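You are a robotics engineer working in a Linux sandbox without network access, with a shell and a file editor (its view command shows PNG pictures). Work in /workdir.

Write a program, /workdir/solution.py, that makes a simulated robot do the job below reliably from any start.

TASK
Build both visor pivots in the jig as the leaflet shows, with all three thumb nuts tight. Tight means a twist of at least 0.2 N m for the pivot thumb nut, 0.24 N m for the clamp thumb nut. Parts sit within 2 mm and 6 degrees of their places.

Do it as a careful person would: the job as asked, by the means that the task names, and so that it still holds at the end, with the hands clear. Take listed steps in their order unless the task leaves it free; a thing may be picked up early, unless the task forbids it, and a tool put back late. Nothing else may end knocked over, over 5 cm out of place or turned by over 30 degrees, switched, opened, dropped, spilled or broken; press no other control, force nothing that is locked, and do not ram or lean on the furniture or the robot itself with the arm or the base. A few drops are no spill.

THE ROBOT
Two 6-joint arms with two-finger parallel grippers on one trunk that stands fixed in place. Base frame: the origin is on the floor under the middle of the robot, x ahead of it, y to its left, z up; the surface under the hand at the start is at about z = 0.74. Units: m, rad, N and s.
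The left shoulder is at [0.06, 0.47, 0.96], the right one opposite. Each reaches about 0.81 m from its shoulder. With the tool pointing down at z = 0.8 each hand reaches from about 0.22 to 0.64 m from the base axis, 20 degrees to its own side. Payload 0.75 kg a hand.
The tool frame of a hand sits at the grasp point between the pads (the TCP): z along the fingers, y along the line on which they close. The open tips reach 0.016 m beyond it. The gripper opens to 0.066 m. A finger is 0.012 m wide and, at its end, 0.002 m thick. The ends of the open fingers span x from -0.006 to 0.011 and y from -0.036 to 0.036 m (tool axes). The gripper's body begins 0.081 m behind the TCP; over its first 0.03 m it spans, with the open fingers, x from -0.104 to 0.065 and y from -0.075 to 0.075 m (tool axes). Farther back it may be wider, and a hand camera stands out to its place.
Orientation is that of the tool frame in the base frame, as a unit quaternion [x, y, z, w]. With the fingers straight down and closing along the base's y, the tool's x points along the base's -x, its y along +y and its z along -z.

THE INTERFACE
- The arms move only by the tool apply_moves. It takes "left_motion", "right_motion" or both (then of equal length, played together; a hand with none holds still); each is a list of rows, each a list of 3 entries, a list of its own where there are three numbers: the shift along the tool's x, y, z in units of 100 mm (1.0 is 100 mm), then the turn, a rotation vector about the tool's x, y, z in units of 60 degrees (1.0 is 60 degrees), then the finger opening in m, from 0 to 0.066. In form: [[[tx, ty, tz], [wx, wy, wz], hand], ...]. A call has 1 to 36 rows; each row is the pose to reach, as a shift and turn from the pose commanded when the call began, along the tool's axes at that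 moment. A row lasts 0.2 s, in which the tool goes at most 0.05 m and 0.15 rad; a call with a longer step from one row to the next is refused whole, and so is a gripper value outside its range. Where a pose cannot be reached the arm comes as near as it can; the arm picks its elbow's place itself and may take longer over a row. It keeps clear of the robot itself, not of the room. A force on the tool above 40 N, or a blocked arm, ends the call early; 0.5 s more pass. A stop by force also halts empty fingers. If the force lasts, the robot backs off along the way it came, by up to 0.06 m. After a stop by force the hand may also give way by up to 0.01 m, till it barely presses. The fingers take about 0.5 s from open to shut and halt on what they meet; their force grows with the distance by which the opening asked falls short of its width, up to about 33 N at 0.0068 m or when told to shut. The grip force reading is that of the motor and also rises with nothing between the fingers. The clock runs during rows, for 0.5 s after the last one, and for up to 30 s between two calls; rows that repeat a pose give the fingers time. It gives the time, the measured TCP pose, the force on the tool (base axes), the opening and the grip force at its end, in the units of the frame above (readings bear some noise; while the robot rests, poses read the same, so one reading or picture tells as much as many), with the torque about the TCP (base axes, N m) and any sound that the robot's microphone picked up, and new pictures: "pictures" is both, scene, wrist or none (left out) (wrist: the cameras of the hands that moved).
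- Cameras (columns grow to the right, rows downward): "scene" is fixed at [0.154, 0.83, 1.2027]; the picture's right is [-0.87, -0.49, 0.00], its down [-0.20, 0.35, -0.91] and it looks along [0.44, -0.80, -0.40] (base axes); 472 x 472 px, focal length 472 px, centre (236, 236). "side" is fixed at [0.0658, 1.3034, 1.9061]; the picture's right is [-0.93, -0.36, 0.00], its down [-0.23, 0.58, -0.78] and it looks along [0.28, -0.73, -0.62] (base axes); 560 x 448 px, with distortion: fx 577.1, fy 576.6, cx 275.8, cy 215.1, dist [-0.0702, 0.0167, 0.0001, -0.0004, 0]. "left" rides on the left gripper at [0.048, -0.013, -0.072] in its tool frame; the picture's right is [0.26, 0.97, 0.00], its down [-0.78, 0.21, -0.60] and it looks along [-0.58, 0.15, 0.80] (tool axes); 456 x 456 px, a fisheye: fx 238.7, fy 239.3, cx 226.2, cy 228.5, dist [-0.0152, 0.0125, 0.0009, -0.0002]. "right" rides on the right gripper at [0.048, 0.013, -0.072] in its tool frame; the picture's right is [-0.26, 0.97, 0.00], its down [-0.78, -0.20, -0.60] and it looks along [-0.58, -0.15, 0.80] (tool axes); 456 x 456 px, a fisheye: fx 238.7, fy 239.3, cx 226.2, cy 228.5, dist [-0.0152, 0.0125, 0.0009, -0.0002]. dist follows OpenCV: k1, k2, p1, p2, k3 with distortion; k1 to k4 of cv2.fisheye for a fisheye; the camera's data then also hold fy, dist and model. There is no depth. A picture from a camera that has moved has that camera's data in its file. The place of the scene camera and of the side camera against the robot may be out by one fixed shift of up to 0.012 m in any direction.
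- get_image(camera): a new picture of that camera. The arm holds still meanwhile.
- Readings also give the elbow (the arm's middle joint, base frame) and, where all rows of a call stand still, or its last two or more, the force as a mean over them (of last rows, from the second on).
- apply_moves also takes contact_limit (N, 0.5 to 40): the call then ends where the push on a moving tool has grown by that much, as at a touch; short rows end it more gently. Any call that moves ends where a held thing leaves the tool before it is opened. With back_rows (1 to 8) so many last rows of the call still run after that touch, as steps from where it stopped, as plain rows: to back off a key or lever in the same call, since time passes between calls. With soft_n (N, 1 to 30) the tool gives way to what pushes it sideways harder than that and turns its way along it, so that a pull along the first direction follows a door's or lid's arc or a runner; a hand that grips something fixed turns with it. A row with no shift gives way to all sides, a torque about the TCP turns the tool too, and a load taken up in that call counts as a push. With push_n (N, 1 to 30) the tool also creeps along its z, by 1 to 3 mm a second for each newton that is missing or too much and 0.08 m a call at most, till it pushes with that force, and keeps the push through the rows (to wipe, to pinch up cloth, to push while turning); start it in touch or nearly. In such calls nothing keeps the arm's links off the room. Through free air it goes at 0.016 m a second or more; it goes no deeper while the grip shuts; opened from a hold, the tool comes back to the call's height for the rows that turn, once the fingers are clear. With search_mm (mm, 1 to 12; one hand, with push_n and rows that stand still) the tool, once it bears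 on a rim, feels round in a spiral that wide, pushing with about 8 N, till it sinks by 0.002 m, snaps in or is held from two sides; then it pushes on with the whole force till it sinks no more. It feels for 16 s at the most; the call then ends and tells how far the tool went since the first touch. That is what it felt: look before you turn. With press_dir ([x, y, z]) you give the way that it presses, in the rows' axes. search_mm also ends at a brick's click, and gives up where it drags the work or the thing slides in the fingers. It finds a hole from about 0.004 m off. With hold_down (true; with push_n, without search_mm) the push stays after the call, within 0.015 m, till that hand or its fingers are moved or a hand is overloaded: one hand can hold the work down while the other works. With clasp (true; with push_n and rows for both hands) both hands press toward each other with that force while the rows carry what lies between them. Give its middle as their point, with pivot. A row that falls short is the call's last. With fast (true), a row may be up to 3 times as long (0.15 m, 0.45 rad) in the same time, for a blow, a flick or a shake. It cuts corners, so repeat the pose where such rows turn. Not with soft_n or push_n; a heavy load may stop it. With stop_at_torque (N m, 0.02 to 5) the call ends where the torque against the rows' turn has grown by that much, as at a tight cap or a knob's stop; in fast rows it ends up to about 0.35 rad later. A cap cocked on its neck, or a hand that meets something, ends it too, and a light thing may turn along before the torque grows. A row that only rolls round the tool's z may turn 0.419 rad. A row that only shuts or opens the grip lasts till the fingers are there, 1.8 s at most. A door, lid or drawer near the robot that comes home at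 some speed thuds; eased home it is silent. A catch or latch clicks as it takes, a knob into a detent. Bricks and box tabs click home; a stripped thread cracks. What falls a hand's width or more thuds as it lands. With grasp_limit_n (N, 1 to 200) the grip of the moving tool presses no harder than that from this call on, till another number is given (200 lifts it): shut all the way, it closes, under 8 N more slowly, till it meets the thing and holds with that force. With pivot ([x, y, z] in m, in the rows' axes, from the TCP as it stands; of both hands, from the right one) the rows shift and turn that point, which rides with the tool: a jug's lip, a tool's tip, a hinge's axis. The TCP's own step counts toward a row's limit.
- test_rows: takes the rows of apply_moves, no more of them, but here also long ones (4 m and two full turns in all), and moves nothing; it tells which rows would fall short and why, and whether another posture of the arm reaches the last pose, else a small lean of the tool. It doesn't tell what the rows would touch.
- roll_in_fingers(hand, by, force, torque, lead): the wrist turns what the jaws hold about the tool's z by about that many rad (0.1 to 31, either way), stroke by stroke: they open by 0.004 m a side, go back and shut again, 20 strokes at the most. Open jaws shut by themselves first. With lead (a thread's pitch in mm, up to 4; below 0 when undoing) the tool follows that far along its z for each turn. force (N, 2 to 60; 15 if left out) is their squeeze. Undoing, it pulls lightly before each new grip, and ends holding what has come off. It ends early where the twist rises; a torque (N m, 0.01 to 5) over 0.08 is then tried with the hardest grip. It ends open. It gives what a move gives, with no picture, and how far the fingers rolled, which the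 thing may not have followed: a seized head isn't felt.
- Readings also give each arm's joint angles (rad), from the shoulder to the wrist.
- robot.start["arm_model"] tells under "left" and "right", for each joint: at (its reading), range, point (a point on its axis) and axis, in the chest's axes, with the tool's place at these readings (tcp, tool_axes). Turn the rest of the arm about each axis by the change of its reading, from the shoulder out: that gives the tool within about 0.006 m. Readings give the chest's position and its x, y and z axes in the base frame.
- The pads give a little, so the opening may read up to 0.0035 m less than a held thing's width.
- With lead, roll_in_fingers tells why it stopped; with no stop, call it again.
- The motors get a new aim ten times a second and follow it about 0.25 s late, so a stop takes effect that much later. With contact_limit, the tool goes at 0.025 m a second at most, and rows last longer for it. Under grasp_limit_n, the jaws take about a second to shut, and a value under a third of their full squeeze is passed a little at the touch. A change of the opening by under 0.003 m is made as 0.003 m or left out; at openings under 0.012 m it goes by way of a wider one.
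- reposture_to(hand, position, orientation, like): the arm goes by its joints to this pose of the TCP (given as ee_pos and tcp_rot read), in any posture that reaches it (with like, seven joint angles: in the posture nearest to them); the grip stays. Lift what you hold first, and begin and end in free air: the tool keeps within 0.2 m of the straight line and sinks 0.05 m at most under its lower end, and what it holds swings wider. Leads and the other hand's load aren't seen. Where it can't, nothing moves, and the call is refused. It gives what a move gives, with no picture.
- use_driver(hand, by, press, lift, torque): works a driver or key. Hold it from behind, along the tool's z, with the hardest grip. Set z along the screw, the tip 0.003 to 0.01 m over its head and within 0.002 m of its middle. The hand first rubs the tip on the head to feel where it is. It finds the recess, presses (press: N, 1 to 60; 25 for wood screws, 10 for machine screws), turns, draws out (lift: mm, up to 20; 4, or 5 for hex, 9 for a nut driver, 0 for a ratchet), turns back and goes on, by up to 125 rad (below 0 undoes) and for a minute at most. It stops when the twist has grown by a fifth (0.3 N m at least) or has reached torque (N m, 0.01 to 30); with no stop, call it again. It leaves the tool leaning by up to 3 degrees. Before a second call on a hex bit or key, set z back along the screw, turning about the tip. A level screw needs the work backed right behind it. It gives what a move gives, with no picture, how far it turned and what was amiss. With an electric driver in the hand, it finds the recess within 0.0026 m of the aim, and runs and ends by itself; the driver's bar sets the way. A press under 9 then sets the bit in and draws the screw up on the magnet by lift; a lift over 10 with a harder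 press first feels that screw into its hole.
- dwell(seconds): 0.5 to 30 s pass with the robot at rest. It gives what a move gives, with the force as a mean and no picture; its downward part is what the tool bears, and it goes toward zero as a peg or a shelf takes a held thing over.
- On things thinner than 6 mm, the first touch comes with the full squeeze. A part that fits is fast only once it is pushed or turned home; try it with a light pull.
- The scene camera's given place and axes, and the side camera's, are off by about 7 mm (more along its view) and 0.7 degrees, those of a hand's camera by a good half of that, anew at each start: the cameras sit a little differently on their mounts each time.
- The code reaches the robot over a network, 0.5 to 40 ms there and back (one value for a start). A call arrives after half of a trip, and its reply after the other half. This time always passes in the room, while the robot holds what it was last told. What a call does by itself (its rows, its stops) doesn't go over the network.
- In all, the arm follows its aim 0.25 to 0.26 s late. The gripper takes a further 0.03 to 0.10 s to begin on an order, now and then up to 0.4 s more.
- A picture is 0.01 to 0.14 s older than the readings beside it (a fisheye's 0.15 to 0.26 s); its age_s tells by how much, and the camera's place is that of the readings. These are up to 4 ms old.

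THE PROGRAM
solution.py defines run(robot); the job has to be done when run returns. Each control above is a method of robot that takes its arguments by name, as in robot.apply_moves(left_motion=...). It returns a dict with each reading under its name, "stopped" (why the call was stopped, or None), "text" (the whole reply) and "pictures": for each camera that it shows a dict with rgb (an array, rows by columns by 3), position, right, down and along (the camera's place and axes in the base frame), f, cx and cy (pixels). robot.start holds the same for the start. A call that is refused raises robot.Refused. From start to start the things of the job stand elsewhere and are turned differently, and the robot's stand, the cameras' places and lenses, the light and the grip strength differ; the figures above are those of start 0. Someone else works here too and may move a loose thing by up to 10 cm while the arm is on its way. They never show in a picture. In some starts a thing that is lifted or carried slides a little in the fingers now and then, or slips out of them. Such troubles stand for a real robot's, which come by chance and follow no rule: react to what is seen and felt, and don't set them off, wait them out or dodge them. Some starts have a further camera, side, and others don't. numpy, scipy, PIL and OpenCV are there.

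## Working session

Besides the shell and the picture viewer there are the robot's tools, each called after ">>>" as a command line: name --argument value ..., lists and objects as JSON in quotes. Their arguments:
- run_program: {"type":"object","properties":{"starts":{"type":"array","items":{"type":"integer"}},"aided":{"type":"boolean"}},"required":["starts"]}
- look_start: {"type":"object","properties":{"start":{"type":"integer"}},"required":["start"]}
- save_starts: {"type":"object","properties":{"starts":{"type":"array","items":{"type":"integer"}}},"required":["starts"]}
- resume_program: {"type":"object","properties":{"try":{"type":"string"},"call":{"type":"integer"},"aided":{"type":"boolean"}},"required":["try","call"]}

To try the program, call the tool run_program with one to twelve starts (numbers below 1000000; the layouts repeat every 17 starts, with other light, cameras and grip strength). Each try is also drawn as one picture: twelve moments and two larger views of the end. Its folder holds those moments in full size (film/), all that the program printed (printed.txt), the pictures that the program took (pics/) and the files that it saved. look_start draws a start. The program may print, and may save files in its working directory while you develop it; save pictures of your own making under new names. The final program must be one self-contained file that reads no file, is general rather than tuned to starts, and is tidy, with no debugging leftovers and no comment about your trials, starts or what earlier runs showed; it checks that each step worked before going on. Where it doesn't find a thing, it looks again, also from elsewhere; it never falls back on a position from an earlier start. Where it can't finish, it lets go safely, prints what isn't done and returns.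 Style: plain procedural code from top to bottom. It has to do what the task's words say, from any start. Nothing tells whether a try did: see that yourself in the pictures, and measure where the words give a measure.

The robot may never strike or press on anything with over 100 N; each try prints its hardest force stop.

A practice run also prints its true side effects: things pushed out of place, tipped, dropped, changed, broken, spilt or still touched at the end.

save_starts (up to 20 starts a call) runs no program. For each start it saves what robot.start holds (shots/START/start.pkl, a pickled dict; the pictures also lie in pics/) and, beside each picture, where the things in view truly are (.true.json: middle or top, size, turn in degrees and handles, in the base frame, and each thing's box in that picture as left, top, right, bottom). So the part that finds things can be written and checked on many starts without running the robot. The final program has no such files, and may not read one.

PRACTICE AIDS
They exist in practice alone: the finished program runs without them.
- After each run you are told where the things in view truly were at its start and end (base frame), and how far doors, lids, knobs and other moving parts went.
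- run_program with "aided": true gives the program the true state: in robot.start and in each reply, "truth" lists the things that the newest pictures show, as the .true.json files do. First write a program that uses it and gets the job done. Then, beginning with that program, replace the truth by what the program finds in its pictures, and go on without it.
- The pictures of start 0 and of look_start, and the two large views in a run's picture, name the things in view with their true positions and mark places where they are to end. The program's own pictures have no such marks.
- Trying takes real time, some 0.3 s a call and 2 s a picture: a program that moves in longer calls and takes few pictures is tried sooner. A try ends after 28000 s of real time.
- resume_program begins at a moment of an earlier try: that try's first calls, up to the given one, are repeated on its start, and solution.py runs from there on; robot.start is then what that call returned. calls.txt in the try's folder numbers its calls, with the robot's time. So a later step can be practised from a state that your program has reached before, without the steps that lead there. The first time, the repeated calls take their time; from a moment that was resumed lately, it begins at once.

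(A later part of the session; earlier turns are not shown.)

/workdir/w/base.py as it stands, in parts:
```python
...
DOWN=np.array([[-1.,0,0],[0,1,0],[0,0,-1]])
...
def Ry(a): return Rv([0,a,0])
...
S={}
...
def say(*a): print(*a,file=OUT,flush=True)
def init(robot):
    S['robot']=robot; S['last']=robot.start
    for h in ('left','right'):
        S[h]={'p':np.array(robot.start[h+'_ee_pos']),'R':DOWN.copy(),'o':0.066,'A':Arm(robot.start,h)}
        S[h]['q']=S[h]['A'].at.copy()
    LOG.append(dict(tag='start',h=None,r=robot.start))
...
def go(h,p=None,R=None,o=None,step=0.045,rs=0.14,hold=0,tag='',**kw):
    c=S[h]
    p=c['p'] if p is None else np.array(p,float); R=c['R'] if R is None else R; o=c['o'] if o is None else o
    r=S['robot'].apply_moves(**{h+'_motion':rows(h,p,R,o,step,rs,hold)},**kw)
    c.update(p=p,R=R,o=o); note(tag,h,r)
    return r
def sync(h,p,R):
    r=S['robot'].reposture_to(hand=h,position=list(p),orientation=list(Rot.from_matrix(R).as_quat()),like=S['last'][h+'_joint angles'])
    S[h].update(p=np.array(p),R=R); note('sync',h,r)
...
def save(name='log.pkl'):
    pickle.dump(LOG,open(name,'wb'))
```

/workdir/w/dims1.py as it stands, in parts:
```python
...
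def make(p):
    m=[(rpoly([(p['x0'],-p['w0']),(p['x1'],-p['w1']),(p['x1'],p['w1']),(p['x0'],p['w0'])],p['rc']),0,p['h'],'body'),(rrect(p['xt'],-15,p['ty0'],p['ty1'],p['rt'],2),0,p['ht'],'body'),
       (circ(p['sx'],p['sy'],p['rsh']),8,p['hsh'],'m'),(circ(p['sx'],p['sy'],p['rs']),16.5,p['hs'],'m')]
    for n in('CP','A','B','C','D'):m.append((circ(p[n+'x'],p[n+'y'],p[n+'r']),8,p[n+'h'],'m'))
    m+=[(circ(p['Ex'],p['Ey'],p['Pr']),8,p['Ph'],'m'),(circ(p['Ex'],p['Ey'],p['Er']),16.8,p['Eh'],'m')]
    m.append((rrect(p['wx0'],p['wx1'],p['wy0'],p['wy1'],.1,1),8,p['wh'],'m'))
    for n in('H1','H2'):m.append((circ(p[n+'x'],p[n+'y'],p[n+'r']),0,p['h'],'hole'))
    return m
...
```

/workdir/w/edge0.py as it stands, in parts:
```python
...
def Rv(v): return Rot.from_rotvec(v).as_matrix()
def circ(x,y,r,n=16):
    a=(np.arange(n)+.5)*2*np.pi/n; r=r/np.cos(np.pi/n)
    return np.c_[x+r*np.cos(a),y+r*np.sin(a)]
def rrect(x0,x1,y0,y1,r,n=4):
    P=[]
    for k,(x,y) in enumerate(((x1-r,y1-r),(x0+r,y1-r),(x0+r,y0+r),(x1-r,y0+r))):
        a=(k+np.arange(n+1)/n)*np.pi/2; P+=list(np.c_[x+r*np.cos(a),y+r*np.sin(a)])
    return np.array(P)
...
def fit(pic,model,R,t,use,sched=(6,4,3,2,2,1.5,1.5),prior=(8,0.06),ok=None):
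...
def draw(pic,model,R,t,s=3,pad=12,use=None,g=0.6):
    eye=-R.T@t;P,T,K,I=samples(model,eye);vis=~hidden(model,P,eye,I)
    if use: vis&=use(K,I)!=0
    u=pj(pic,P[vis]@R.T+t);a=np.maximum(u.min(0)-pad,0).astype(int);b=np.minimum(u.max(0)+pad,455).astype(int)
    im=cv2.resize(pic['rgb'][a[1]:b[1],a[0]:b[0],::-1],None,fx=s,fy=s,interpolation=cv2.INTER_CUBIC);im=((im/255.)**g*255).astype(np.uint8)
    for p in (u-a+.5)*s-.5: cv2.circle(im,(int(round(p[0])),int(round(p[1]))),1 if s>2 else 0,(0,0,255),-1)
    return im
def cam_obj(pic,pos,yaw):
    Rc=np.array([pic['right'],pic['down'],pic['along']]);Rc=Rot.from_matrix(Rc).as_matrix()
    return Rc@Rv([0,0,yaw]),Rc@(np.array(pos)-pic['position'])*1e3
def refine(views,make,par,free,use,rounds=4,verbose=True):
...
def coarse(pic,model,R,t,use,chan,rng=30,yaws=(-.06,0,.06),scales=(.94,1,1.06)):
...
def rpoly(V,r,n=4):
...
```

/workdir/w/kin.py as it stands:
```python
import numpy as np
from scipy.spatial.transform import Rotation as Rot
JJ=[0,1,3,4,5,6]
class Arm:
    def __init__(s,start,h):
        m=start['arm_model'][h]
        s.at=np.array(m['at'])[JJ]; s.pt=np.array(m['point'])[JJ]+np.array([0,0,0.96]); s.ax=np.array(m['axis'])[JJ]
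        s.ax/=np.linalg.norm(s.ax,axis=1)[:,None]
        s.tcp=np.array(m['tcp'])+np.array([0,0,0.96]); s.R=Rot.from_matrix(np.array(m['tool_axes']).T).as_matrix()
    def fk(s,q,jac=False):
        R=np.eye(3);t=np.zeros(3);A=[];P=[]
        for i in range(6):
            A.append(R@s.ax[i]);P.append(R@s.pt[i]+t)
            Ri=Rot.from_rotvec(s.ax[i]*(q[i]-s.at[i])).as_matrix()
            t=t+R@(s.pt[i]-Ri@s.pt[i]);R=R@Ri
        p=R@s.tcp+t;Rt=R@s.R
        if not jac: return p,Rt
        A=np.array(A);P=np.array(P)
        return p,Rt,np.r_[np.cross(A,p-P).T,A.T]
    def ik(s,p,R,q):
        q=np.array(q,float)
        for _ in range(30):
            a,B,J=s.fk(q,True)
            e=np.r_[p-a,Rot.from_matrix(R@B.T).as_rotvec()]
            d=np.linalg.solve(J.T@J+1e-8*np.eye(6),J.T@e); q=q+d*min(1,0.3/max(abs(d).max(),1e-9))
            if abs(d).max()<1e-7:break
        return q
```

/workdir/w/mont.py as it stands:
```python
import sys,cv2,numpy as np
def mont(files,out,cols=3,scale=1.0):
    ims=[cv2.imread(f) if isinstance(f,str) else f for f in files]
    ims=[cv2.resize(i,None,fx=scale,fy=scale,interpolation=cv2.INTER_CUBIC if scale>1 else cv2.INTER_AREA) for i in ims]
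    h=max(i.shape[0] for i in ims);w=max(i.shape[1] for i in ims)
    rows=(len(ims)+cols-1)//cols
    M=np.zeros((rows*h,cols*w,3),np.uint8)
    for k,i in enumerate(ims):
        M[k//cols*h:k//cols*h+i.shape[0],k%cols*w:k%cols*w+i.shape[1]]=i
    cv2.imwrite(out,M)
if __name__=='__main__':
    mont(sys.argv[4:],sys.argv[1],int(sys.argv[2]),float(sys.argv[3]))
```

View /workdir/w/a.png

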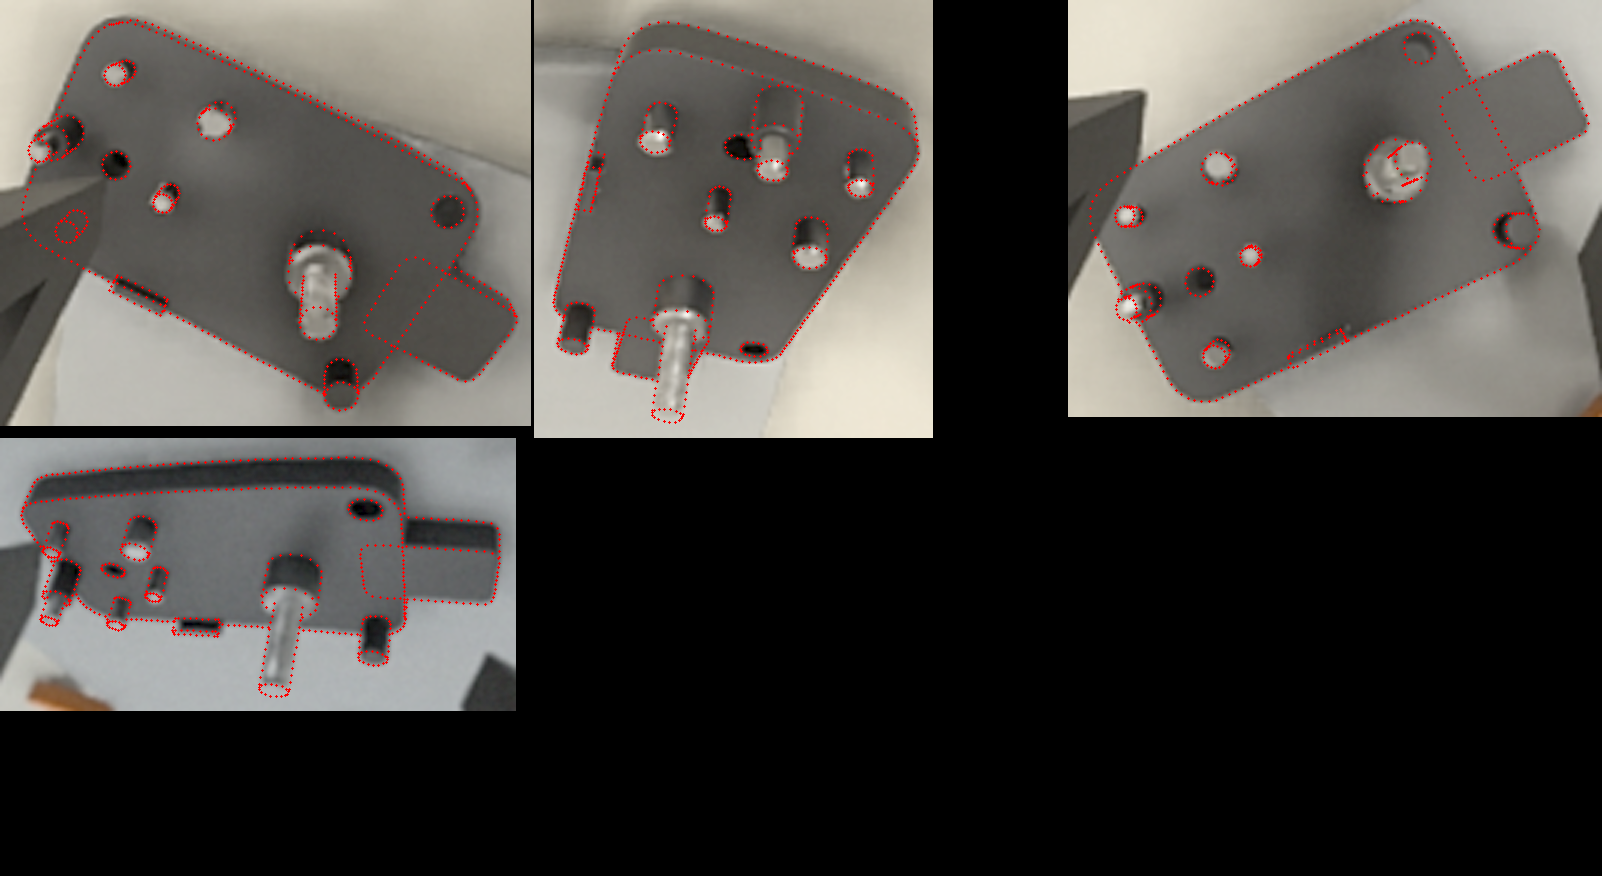

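```bash
cd /workdir; export OMP_NUM_THREADS=1 OPENBLAS_NUM_THREADS=1; cat > w/dims2.py <<'E'
import sys;sys.path.insert(0,'w')
from edge0 import *
from mont import mont
import pickle, dims1
LL={r:pickle.load(open(f'runs/{r}/log.pkl','rb')) for r in('004_start16','004_start6')}
def notfinger():
    m=np.ones((456,456),np.uint8)
    cv2.fillPoly(m,[np.array([(0,175),(155,155),(156,185),(130,290),(110,400),(0,456)]),np.array([(305,192),(294,215),(320,400),(456,456),(456,250),(400,265)])],0);return m
def views(tag,name,off,par,make,use,chan,runs=LL,tries=((0,0),),dz=0,rng=30):
    V=[]
    for run in runs:
        for i,e in enumerate(LL[run]):
            if e['tag']!=tag:continue
            T=max([t for t in LL[run][0]['r']['truth'] if t['name']==name],key=lambda t:t['centre'][1])
            if T['tilt']:continue
            a=np.radians(T['yaw']);c=T['centre']
            pic=e['r']['pictures']['left'];R,t=cam_obj(pic,[c[0]+off*np.cos(a),c[1]+off*np.sin(a),T['foot_top_z'][0]],a)
            ch=chan(pic['rgb'].astype(np.float32));best=None
            R1,t1=coarse(pic,make(par),R,t,use[1],ch,rng,scales=(.9,.95,1,1.05,1.1))
            for w in tries:
                c0=np.array([15,0,5.]);R2=Rv([w[0],w[1],0])@R1;t2=t1+R1@c0-R2@c0
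                r=fit(pic,make(par),R2,t2,use[0],(5,4,3,3,2,2,1.5),(12,.1),notfinger())
                if best is None or r[2][0]>best[2][0]:best=r
            V.append(dict(pic=pic,R=best[0],t=best[1],q=best[2],run=run,i=i,ok=notfinger()))
    print(tag,' '.join('%.2f'%v['q'][0] for v in V));return V
if __name__=='__main__':
    par=dict(dims1.par);par.update(w0=28,w1=25,H1x=-17,H1y=-21,H1r=3.3,H2x=44,H2y=2,H2r=2.9,CPx=-17,CPy=21,CPr=3.5,CPh=17.5,Ax=30,Ay=-16,Bx=50,By=-16,Cx=32,Cy=2,Dx=47,Dy=16,Ex=56,Pr=3.5,Ph=17.5,hsh=17,wx0=23,wx1=35,wy0=23.5,wy1=25.5,wh=12)
    V=views('plate','back plate',-.008,par,dims1.make,(dims1.use,dims1.use),lambda i:np.log(i.mean(2)+20),tries=((0,0),(.07,0),(-.07,0),(0,.07),(0,-.07)))
    G=[v for v in V if v['q'][0]>.4]
    dims1.refine(G,dims1.make,dict(par),[k for k in par if k not in('x0','x1')],dims1.use,3)
    for v in V:v['R'],v['t'],v['q']=fit(v['pic'],dims1.make(par),v['R'],v['t'],dims1.use,(2,1.5,1.5),(30,.3),v['ok'])
    pickle.dump((par,[{k:v[k] for k in v if k not in('pic','ok')} for v in V]),open('w/platefit.pkl','wb'))
E
python3 w/dims2.py
cat > w/dims3.py <<'E'
from dims2 import *
col=lambda K,I:np.where(K==1,0,np.where(K==2,0,-2))
al=lambda K,I:np.ones(len(K),int)
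ims=[]
def do(tag,off,par,make,chan,fixed,thr=.4,cuse=col,rng=30,name=None):
    V=views(tag,name or tag,off,par,make,(al,cuse),chan,rng=rng)
    G=sorted(V,key=lambda v:-v['q'][0])[:max(3,len(V)*2//3)]
    refine(G,make,par,[k for k in par if k not in fixed],al,6)
    for v in G[:3]:
        im=draw(v['pic'],make(par),v['R'],v['t'],4,5,g=.9);k=min(1,400/max(im.shape[:2]));ims.append(cv2.resize(im,None,fx=k,fy=k,interpolation=cv2.INTER_AREA))
    return V
s=sys.argv[1]
for sg in (1,):
    do('pawl',-.014,dict(x0=-6,x1=34,w=6,xs=19,wt=1.5,h=9,r=2.9,hx=0,hy=0),lambda p:[(np.array([(p['x0'],-p['w']),(p['xs'],-p['w']),(p['x1'],-p['wt']),(p['x1'],p['wt']),(p['xs'],p['w']),(p['x0'],p['w'])]),0,p['h'],''),(circ(p['hx'],p['hy'],p['r']),0,p['h'],'hole')],lambda i:i[...,0]-i[...,2],('x0','x1'))
do('buffer',0,dict(R=6.25,h=9,r=2.4),lambda p:[(circ(0,0,p['R'],24),0,p['h'],''),(circ(0,0,p['r']),0,p['h'],'hole')],lambda i:i[...,2]-i[...,0],('R',))
do('release catch',-.022,dict(x0=-6,x1=50,w=6,h=9,xb=38,hb=16,wb=6,ax=0,ar=3.4,bx=20,br=2.4),lambda p:[(rrect(p['x0'],p['x1'],-p['w'],p['w'],1,1),0,p['h'],''),(rrect(p['xb'],p['x1'],-p['wb'],p['wb'],1,1),9,p['hb'],''),(circ(p['ax'],0,p['ar']),0,p['h'],'hole'),(circ(p['bx'],0,p['br']),0,p['h'],'hole')],lambda i:i[...,0]-i[...,1],('x0','x1'))
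do('pivot cover',-.018,dict(x0=-24,x1=60,w0=28,w1=25,rc=8,h=8,ax=0,ar=3.4,bx=56,br=2.5,ay=0,by=0),lambda p:[(rpoly([(p['x0'],-p['w0']),(p['x1'],-p['w1']),(p['x1'],p['w1']),(p['x0'],p['w0'])],p['rc']),0,p['h'],''),(circ(p['ax'],p['ay'],p['ar']),0,p['h'],'hole'),(circ(p['bx'],p['by'],p['br']),0,p['h'],'hole')],lambda i:i[...,1]-i[...,0],('x0','x1'))
do('ratchet wheel',0,dict(R=17.8,h=9,r=6.5),lambda p:[(circ(0,0,p['R'],36),0,p['h'],''),(circ(0,0,p['r']),0,p['h'],'hole')],lambda i:i.mean(2),('R',),cuse=lambda K,I:np.where(K<3,-2,0))
do('pivot thumb nut',0,dict(R=12.8,h=11,r=3.4),lambda p:[(circ(0,0,p['R'],36),0,p['h'],''),(circ(0,0,p['r']),0,p['h'],'hole')],lambda i:i.mean(2),('R',),cuse=lambda K,I:np.where(K<3,-2,0))
mont(ims,'w/a.png',5,1)
E
cd w; ln -sfn ../runs runs; mkdir -p w; python3 dims3.py a; cp w/a.png a.png; cd ..
```

```text
plate 0.48 0.46 0.45 0.47 0.51 0.46 0.47 0.47 0.50 0.23 0.53 0.52 0.45 0.48 0.45 0.39 0.37 0.38 0.39 0.41 0.41 0.43 0.41 0.41 0.43 0.42 0.39 0.42 0.40 0.36 0.41 0.42
w0=27.95 w1=25.00 rc=8.07 h=7.54 xt=-44.00 ty0=-9.95 ty1=9.88 ht=7.51 rt=2.76 sx=-0.06 sy=-0.01 rs=2.93 hs=36.23 rsh=5.97 hsh=16.64 H1x=-17.10 H1y=-21.05 H1r=3.31 H2x=44.09 H2y=2.02 H2r=2.90 CPx=-17.10 CPy=21.05 CPr=3.39 CPh=17.42 Ax=30.00 Ay=-16.06 Ar=2.94 Ah=15.08 Bx=50.10 By=-16.04 Br=1.90 Bh=15.08 Cx=32.01 Cy=2.05 Cr=1.88 Ch=15.08 Dx=47.06 Dy=16.10 Dr=2.40 Dh=15.05 Ex=55.76 Ey=-0.04 Er=1.98 Eh=23.24 Pr=3.39 Ph=17.24 wx0=22.65 wx1=34.30 wy0=23.52 wy1=25.66 wh=11.47
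q [0.5  0.21]
pawl 0.41 0.31 0.40 0.36
w=5.99 xs=20.45 wt=1.43 h=8.96 r=2.85 hx=-0.33 hy=0.03
q [0.47 0.16]
buffer 0.60 0.53 0.63 0.64 0.53 0.52 0.53 0.64
h=7.66 r=2.47
q [0.69 0.18]
release catch 0.61 0.61 0.50 0.58
w=5.98 h=8.89 xb=37.75 hb=15.49 wb=5.99 ax=1.86 ar=3.16 bx=21.97 br=2.25
q [0.69 0.17]
pivot cover 0.50 0.62 0.61 0.62 0.38 0.61 0.43 0.49
w0=27.95 w1=24.98 rc=7.96 h=7.47 ax=-0.25 ar=3.53 bx=55.60 br=2.34 ay=0.01 by=-0.02
q [0.68 0.17]
ratchet wheel 0.30 0.41 0.34 0.30 0.31 0.42 0.38 0.40
h=8.72 r=6.34
q [0.4  0.27]
pivot thumb nut 0.42 0.52 0.35 0.67
h=11.25 r=3.68
q [0.56 0.21]
```

View /workdir/w/a.png

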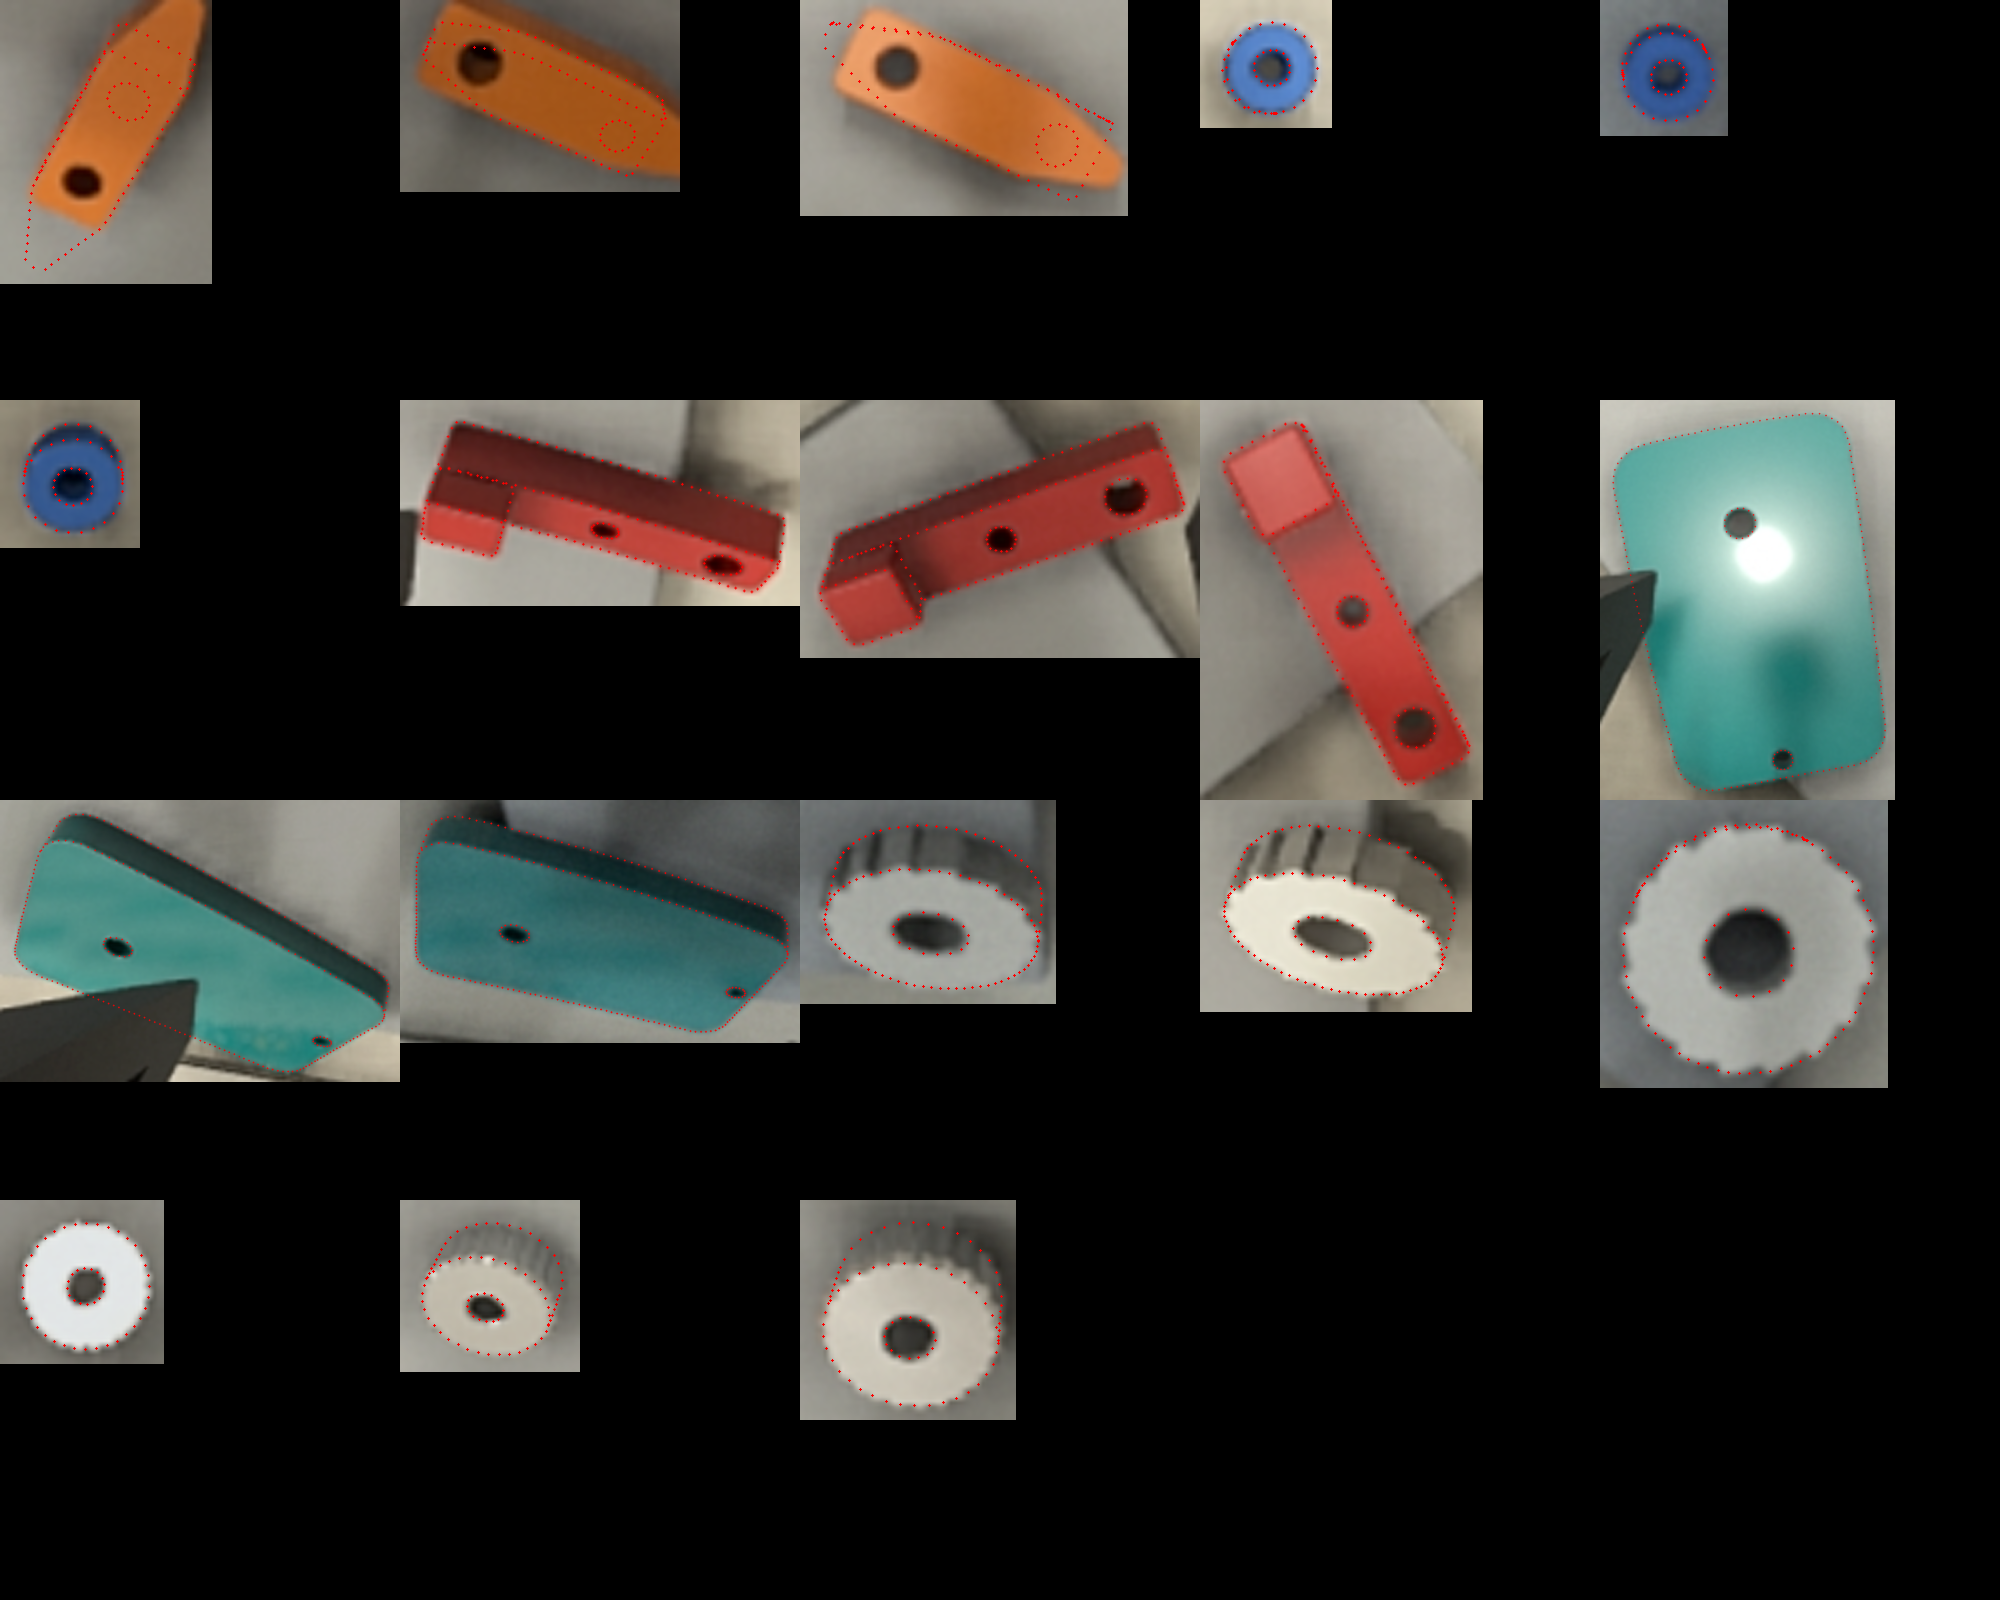

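```bash
cd /workdir; export OMP_NUM_THREADS=1 OPENBLAS_NUM_THREADS=1; cat > w/dims4.py <<'E'
import sys;sys.path.insert(0,'w')
from dims2 import *
col=lambda K,I:np.where(K==1,0,np.where(K==2,0,-2))
al=lambda K,I:np.ones(len(K),int)
par=dict(x0=-34,x1=6,w=6,xs=-20,wt=1.5,h=9,r=2.9,hx=0,hy=0,wu=1.5,xu=-20)
mk=lambda p:[(np.array([(p['x0'],-p['wt']),(p['xs'],-p['w']),(p['x1'],-p['w']),(p['x1'],p['w']),(p['xu'],p['w']),(p['x0'],p['wu'])]),0,p['h'],''),(circ(p['hx'],p['hy'],p['r']),0,p['h'],'hole')]
V=views('pawl','pawl',.014,par,mk,(al,col),lambda i:i[...,0]-i[...,2])
refine(V,mk,par,[k for k in par if k not in('x0','x1')],al,6)
ims=[draw(v['pic'],mk(par),v['R'],v['t'],4,5,g=.9) for v in V[2:]]
par=dict(L=130,W=50,h=15,rs=4,hs=43,d1=33,y1=-21,r1=2.7,h1=21,d2=94,y2=2,r2=2.5,h2=21)
def mj(p):
    m=[(rrect(-p['L'],p['L'],-p['W'],p['W'],.5,1),0,p['h'],''),(circ(0,0,p['rs']),p['h'],p['hs'],'')]
    for s in(1,-1):m+=[(circ(s*p['d1'],s*p['y1'],p['r1']),p['h'],p['h1'],''),(circ(s*p['d2'],s*p['y2'],p['r2']),p['h'],p['h2'],'')]
    return m
cu=lambda K,I:np.where((I>1)&(K!=1),-2,np.where((I==0)&(K!=1),2,0))
def ch(i):
    y=(i[...,0]-i[...,2])/(i.sum(2)+30);return np.clip(y-.12,0,.1)*10+np.clip(y,-.02,.06)*5+np.log(i.mean(2)+20)*.3
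V=views('jig','pivot jig',0,par,mj,(lambda K,I:np.where((I==0)&(K==3),0,1),cu),ch,tries=((0,0),(.06,0),(-.06,0),(0,.06),(0,-.06)))
G=sorted(V,key=lambda v:-v['q'][0])[:18]
refine(G,mj,par,[k for k in par if k not in('W',)],al,6)
for v in V:v['R'],v['t'],v['q']=fit(v['pic'],mj(par),v['R'],v['t'],lambda K,I:np.where((I==0)&(K==3),0,1),(2,1.5,1.5),(30,.3),v['ok'])
print(' '.join('%.2f'%v['q'][0] for v in V))
pickle.dump((par,[{k:v[k] for k in v if k not in('pic','ok')} for v in V]),open('w/jigfit.pkl','wb'))
ims+=[draw(v['pic'],mj(par),v['R'],v['t'],2,5,g=.9)[:400] for v in G[:16:4]]
mont(ims,'w/a.png',2,1)
E
python3 w/dims4.py
```

```text
pawl 0.58 0.69 0.53 0.68
w=5.89 xs=-20.83 wt=1.91 h=9.39 r=2.86 hx=-0.69 hy=0.07 wu=2.04 xu=-21.40
q [0.71 0.17]
jig 0.47 0.56 0.50 0.59 0.57 0.54 0.49 0.43 0.60 0.60 0.49 0.49 0.48 0.54 0.46 0.68 0.51 0.52 0.38 0.59 0.47 0.52 0.41 0.50 0.46 0.47 0.50 0.46
L=130.61 h=16.24 rs=3.73 hs=43.96 d1=33.56 y1=-21.16 r1=2.56 h1=21.76 d2=94.41 y2=2.19 r2=2.36 h2=21.91
q [0.52 0.18]
0.49 0.58 0.50 0.61 0.59 0.55 0.52 0.47 0.63 0.60 0.55 0.51 0.43 0.43 0.44 0.69 0.52 0.52 0.40 0.57 0.47 0.51 0.42 0.51 0.44 0.47 0.52 0.51
```

View /workdir/w/a.png

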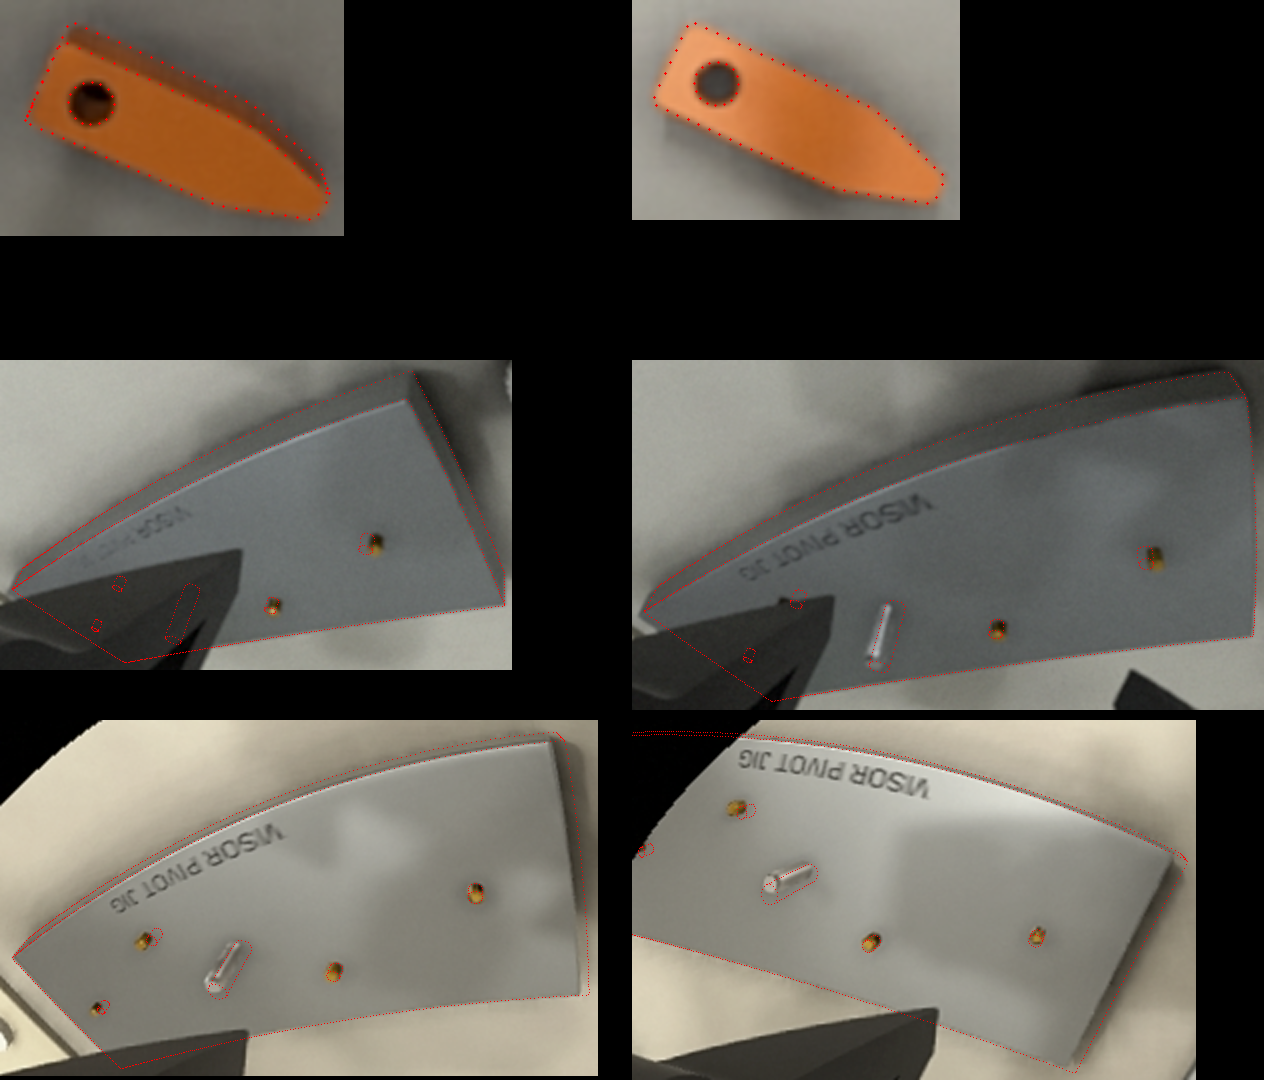

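```bash
cd /workdir; export OMP_NUM_THREADS=1 OPENBLAS_NUM_THREADS=1; sed -i 's/h=15,rs=4,hs=43,d1=33,y1=-21,r1=2.7,h1=21,d2=94,y2=2,r2=2.5,h2=21/h=15,rs=4,hs=43,d1=36,y1=-21,r1=2.5,h1=21,d2=97,y2=2,r2=2.5,h2=21/' w/dims4.py; python3 w/dims4.py | tail -4
cat > w/cal1.py <<'E'
import sys;sys.path.insert(0,'w')
from edge0 import *
from kin import *
import pickle
from scipy.optimize import least_squares
np.set_printoptions(suppress=True,precision=1,linewidth=200)
VP=pickle.load(open('w/platefit.pkl','rb'))[1];VJ=pickle.load(open('w/jigfit.pkl','rb'))[1]
for run,c,yaw in(('004_start16',(0.34,0.279),-103),('004_start6',(0.418,0.337),176)):
    L=pickle.load(open(f'runs/{run}/log.pkl','rb'));A=Arm(L[0]['r'],'left');a=np.radians(yaw)
    obj=[(np.array([c[0]-.008*np.cos(a),c[1]-.008*np.sin(a),.748]),a),(np.array([.46,.05,.74]),-np.pi/2)]
    D=[]
    for k,V in enumerate((VP,VJ)):
        for v in V:
            if v['run']!=run or v['q'][0]<(.35,.45)[k]:continue
            r=L[v['i']]['r'];pic=r['pictures']['left'];q=np.array(r['left_joint angles'])[JJ]
            Rc=Rot.from_matrix(np.array([pic['right'],pic['down'],pic['along']]).T).as_matrix()
            p,R=np.array(r['left_ee_pos']),Rot.from_quat(r['left_tcp_rot']).as_matrix()
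            D.append(dict(k=k,i=v['i'],q=q,Rco=v['R'],tco=v['t']/1e3,Rtc=R.T@Rc,ttc=R.T@(pic['position']-p),fkerr=A.fk(q)[0]-p))
    Rtc=Rot.from_matrix([d['Rtc'] for d in D]).mean().as_matrix();ttc=np.mean([d['ttc'] for d in D],0);print('mount',ttc*1e3,Rot.from_matrix(Rtc).as_rotvec()*1e3,'fk',np.abs([d['fkerr'] for d in D]).max(0)*1e3)
    def grav(q):
        p,R,J=A.fk(q,True);w=p-R[:,2]*.12
        return (J[:3].T+np.cross(J[3:].T,w-p))@[0,0,-1.]
    for d in D:d['g']=grav(d['q'])
    def res(x,mode,raw=False):
        out=[]
        for d in D:
            p,R=A.fk(d['q']+x[:6]+x[18:24]*d['g']*(mode>0)+x[24:30]*np.tanh(d['g']/.01)*(mode>1))
            Rc=R@Rtc@Rv(x[9:12]);pc=p+R@(ttc+x[6:9])
            o,a=obj[d['k']];o=o+np.r_[x[12+3*d['k']:14+3*d['k']],0];Ro=Rv([0,0,a+x[14+3*d['k']]])
            oc=Ro.T@(pc-o); near=np.r_[oc[:2]*(d['k']==1),0.01]
            out.append(np.r_[(pc+Rc@(d['tco']+d['Rco']@near)-o-Ro@near)*1e3,np.degrees(Rot.from_matrix(Rc@d['Rco']@Ro.T).as_rotvec())*2])
        if raw:return np.array(out)
        return np.r_[np.ravel(out),x[:6]/.05,x[6:9]/.004,x[9:12]/.007,x[12:18]/[.0005,.0005,.008,.0005,.0005,.008],x[18:24]/.2,x[24:30]/.02]
    print('raw',res(np.zeros(30),0,True).mean(0),res(np.zeros(30),0,True).std(0))
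    for mode in(0,1,2):
        s=least_squares(res,np.zeros(30),args=(mode,),loss='soft_l1');x=s.x*1e3
        print(mode,'off',x[:6],'cam',x[6:12],'g',x[18:24],'bl',x[24:30],'rms',res(s.x,mode,True).std(0))
    if run=='004_start16':
        for d,r in zip(D,res(s.x,2,True)):print(d['i'],np.round(d['q'],1),r)
E
python3 w/cal1.py
```

```text
jig 0.48 0.62 0.55 0.60 0.60 0.60 0.51 0.43 0.61 0.60 0.50 0.51 0.53 0.53 0.45 0.71 0.58 0.55 0.49 0.61 0.58 0.53 0.52 0.60 0.54 0.57 0.54 0.57
L=130.64 h=16.19 rs=3.62 hs=43.97 d1=36.85 y1=-21.09 r1=2.61 h1=21.99 d2=98.42 y2=2.10 r2=2.21 h2=21.96
q [0.54 0.18]
0.54 0.64 0.57 0.62 0.60 0.63 0.54 0.44 0.63 0.64 0.61 0.53 0.60 0.52 0.47 0.72 0.58 0.55 0.53 0.63 0.62 0.54 0.53 0.62 0.59 0.60 0.58 0.60
mount [ 48.5 -12.5 -72.7] [-543.4 -418.3 1262.5] fk [1.  0.7 0.6]
raw [ 2.2 -4.7 -4.4  1.6 -6.8 -3.9] [5.8 6.3 4.5 2.8 4.5 1.9]
0 off [-29.9  -0.6  -6.3  59.1  42.1 -19.5] cam [-2.5 -0.2 -0.1  2.9  0.5  1. ] g [0. 0. 0. 0. 0. 0.] bl [0. 0. 0. 0. 0. 0.] rms [0.6 0.7 3.2 1.7 3.6 0.3]
1 off [-29.9  -1.2  -7.   59.3  38.8 -19.8] cam [-2.7 -0.3 -0.5  4.   1.   1.4] g [ -0.    0.6  12.8 -42.9 -91.8   0.8] bl [0. 0. 0. 0. 0. 0.] rms [0.6 0.7 3.2 1.7 3.6 0.3]
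2 off [-30.1   0.2  -8.5  59.2  38.  -20.5] cam [-2.7 -0.3 -0.5  3.7  1.5  1.7] g [   0.    -3.3   28.2 -213.6   13.6    0.8] bl [-0.   0.  -1.3  4.  -4.4  0.8] rms [0.6 0.6 3.2 1.7 3.6 0.2]
4 [ 0.6  0.3  2.1 -0.   0.7 -1.5] [-0.1  0.  -0.   1.   0.6 -0. ]
7 [ 0.6  0.3  2.2 -0.   0.7 -0.8] [-0.4 -0.2 -0.7  0.8  0.3 -0.1]
10 [ 0.6  0.2  2.2 -0.   0.7 -0.1] [ 0.9 -0.4  0.3  0.   0.4 -0.2]
13 [ 0.6  0.3  2.2 -0.   0.7  0.6] [-0.4  0.4 -0.5  0.7 -0.8  0.3]
16 [ 0.6  0.3  2.1 -0.   0.7  1.3] [ 0.5 -0.6  0.3  0.2 -0.9  0.1]
19 [0.6 0.3 2.1 0.  0.7 2. ] [-0.2 -0.2 -0.   0.5 -1.   0. ]
22 [ 1.   0.6  1.7 -0.4  1.3  2.6] [-0.6 -0.3 -0.2 -0.1 -0.5 -0.1]
25 [ 1.1  0.4  2.2 -0.8  0.9  2.4] [-0.4 -0.4 -0.3  0.4 -0.4  0.1]
28 [ 1.   0.1  2.6 -1.4  0.5  2.4] [-0.4 -1.5  0.1  0.5 -0.6  0. ]
34 [ 0.1  0.2  2.5  1.3  0.6 -2.3] [ 0.5  0.2 -0.3  0.5 -0.8 -0.4]
37 [ 0.1  0.4  2.1  0.7  1.  -2.4] [ 0.2  0.  -0.1  0.3 -1.   0.3]
40 [ 0.9  0.4  2.  -0.5  1.1 -0.7] [-0.8  0.1  0.   0.6  1.  -0.2]
43 [ 0.7  0.6  1.7 -0.1  1.4 -0.2] [-0.7 -0.  -0.   0.6 -0.4  0.3]
46 [0.4 0.6 1.7 0.3 1.3 0.4] [-0.2  0.5  0.2  1.6  2.4  0.4]
49 [0.3 0.3 2.1 0.7 0.9 0.9] [-0.   0.6 -0.   0.1  0.6  0.3]
124 [ 0.6  0.6  1.3  0.   1.2 -0.7] [-0.4 -0.3 -0.1  0.1  1.6 -0. ]
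127 [ 0.7  0.3  2.  -0.1  0.4  0.1] [ 0.3 -0.6  2.5  0.8  0.3  0.3]
130 [ 0.7  0.5  1.5 -0.1  1.   0.9] [ 0.6  0.4 -5.   0.1 -5.9 -0.3]
133 [0.6 0.6 1.3 0.  1.3 0. ] [ -0.1  -2.  -16.1  -8.3 -18.    0.9]
136 [ 0.7  0.8  1.   0.   1.4 -0.6] [-0.7  0.3 -2.6 -0.8 -2.7  0.4]
139 [ 0.8  0.4  1.8 -0.2  0.5  0.3] [ 0.7  0.2  0.8  0.2 -0.1 -0.1]
142 [ 0.8  0.7  1.2 -0.1  1.2  0.9] [ 0.5  0.2  0.6 -0.2  0.1  0. ]
148 [ 0.7  1.   0.7  0.   1.5 -0.5] [-0.8  0.7 -0.9 -0.9 -1.8  0.2]
151 [ 0.8  0.5  1.6 -0.2  0.5  0.4] [ 0.8  1.   0.7 -0.  -0.2 -0.1]
154 [ 0.8  0.8  0.9 -0.1  1.3  1. ] [-0.  -0.3  1.  -0.   0.7  0.1]
157 [ 0.8  1.   0.7 -0.   1.5  0.4] [-0.8  0.6  0.9 -0.2  0.7  0.1]
160 [ 0.9  0.6  1.4 -0.4  0.7  0.8] [0.5 0.9 1.1 0.6 0.4 0.3]
163 [ 0.9  1.1  0.6 -0.2  1.4  1.1] [-1.4  0.2  0.1  0.3 -1.6  0.2]
mount [ 48.3 -12.5 -72.6] [-543.8 -418.9 1264.6] fk [0.7 0.6 0.9]
raw [ 2.7  2.7 -0.7 -0.5  1.4 -1.8] [3.8 3.7 3.3 1.5 3.4 0.8]
0 off [  9.7  -0.8   8.2 -24.2 -15.2  34.8] cam [ 2.2 -3.8 -2.5 -6.6 -0.6 -0.7] g [0. 0. 0. 0. 0. 0.] bl [0. 0. 0. 0. 0. 0.] rms [0.5 0.6 3.1 1.1 3.2 0.3]
1 off [  9.8 -14.5  17.2 -24.1 -17.   34.4] cam [ 2.  -3.7 -2.5 -4.5 -0.5 -0.7] g [ -0.   28.1 -31.1 -77.9 -23.2  -0.1] bl [0. 0. 0. 0. 0. 0.] rms [0.4 0.5 3.1 1.1 3.2 0.2]
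2 off [  9.8 -10.9  12.4 -24.1 -17.9  34.1] cam [ 2.  -3.6 -2.6 -4.4 -0.3 -0.5] g [  0.   24.2 -16.9 -88.1  71.   -0.1] bl [-0.  -1.7  1.9  0.1 -4.1 -0.1] rms [0.4 0.5 3.1 1.1 3.2 0.2]
```

```bash
cd /workdir; cat w/kin.py w/base.py > solution.py; cat >> solution.py <<'E'
def truth(robot,name,near,r=None):
    T=[t for t in (r or robot.start)['truth'] if t['name']==name]
    return min(T,key=lambda t:np.linalg.norm(np.array(t['centre'][:2])-near))
def run(robot):
    init(robot)
    h='left'
    sync(h,[0.4,0.25,0.95],DOWN)
    t=truth(robot,'pivot jig',[0.4,0.4]); c=np.array(t['centre']); a=np.radians(t['yaw']); u=np.array([np.cos(a),np.sin(a),0])
    p=c-u*0.115+[0.075,0,0]
    go(h,[p[0],p[1],0.87],DOWN,o=0.0)
    go(h,[p[0],p[1],0.765],DOWN,o=0.0,hold=2,step=0.02,pictures='both',tag='push')
    for k in range(16):
        r=go(h,S[h]['p']+[-0.004,0,0],hold=2,tag='push')
        if np.linalg.norm(S['last'][h+'_ft_force'])>36 or r['stopped']: break
    r=go(h,hold=1,pictures='both',tag='push'); say(truth(robot,'pivot jig',[0,0],r))
    go(h,S[h]['p']+[0.03,0,0])
    go(h,S[h]['p']+[0,0,0.1],o=0.066)
    sync(h,[0.5,0.3,0.95],DOWN)
    n=np.array([-0.9,0.0,0.436]); u=np.array([0,-1,0.]); v=np.cross(n,u); c=np.array([0.708,0.297,0.873])
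    R=Ry(-np.radians(60))@DOWN
    go(h,[0.58,0.3,0.95],R,pictures='both',tag='x')
    rng=np.random.default_rng(0)
    for a,b in ((-0.048,0.07),(0.145,0.07),(0.145,-0.005),(0.048,-0.005),(-0.048,-0.005),(-0.145,-0.005),(0.11,-0.075)):
        for k in range(4):
            d=rng.uniform(-0.006,0.006,2)
            go(h,c+u*(a+d[0])+v*(b+0.02+d[1])+n*0.042,R,hold=2,pictures='wrist',tag='leaf')
    go(h,[0.55,0.3,1.0],R)
    save()
E
```

```text
(no output)
```

>>> run_program --starts '[16]' --aided true

```text
start 16: the program ran to its end; ended at 65 s after 53 calls; force stops 0; side effects: none; picture: runs/006_start16/film.png
truly, at the start (base frame, m): pivot jig middle [0.46, 0.05, 0.761], turned -90.0 degrees; back plate middle [0.34, 0.279, 0.766], turned -103.0 degrees; ratchet wheel middle [0.485, 0.471, 0.752], turned 36.0 degrees; pawl middle [0.42, 0.28, 0.752], turned -65.0 degrees; buffer middle [0.432, 0.216, 0.744], turned 36.0 degrees; release catch middle [0.342, 0.465, 0.756], turned -102.0 degrees; pivot cover middle [0.542, 0.315, 0.752], turned 60.0 degrees; back plate middle [0.333, -0.175, 0.766], turned 122.0 degrees; ratchet wheel middle [0.445, -0.18, 0.752], turned -90.0 degrees; pawl middle [0.365, -0.27, 0.752], turned -89.0 degrees; buffer middle [0.477, -0.387, 0.744], turned 29.0 degrees; release catch middle [0.367, -0.33, 0.756], turned 0.0 degrees; pivot cover middle [0.571, -0.3, 0.751], turned -79.0 degrees; pivot thumb nut middle [0.462, 0.374, 0.753], turned 96.0 degrees; pivot thumb nut middle [0.401, -0.284, 0.753], turned 177.0 degrees; clamp thumb nut middle [0.32, -0.387, 0.752], turned -19.0 degrees
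truly, at the end (base frame, m): pivot jig middle [0.442, 0.052, 0.761], turned -81.0 degrees; back plate middle [0.34, 0.279, 0.766], turned -103.0 degrees; ratchet wheel middle [0.485, 0.471, 0.752], turned 36.0 degrees; pawl middle [0.42, 0.28, 0.752], turned -65.0 degrees; buffer middle [0.432, 0.216, 0.744], turned 36.0 degrees; release catch middle [0.342, 0.465, 0.756], turned -102.0 degrees; pivot cover middle [0.542, 0.315, 0.752], turned 60.0 degrees; back plate middle [0.333, -0.175, 0.766], turned 122.0 degrees; ratchet wheel middle [0.445, -0.18, 0.752], turned -90.0 degrees; pawl middle [0.365, -0.27, 0.752], turned -89.0 degrees; release catch middle [0.367, -0.33, 0.756], turned 0.0 degrees; pivot cover middle [0.571, -0.3, 0.751], turned -79.0 degrees; pivot thumb nut middle [0.462, 0.374, 0.753], turned 96.0 degrees; pivot thumb nut middle [0.401, -0.284, 0.753], turned 177.0 degrees; clamp thumb nut middle [0.32, -0.387, 0.752], turned -19.0 degrees; visor pivot leaflet middle [0.727, 0.303, 0.873], turned -88.0 degrees
```

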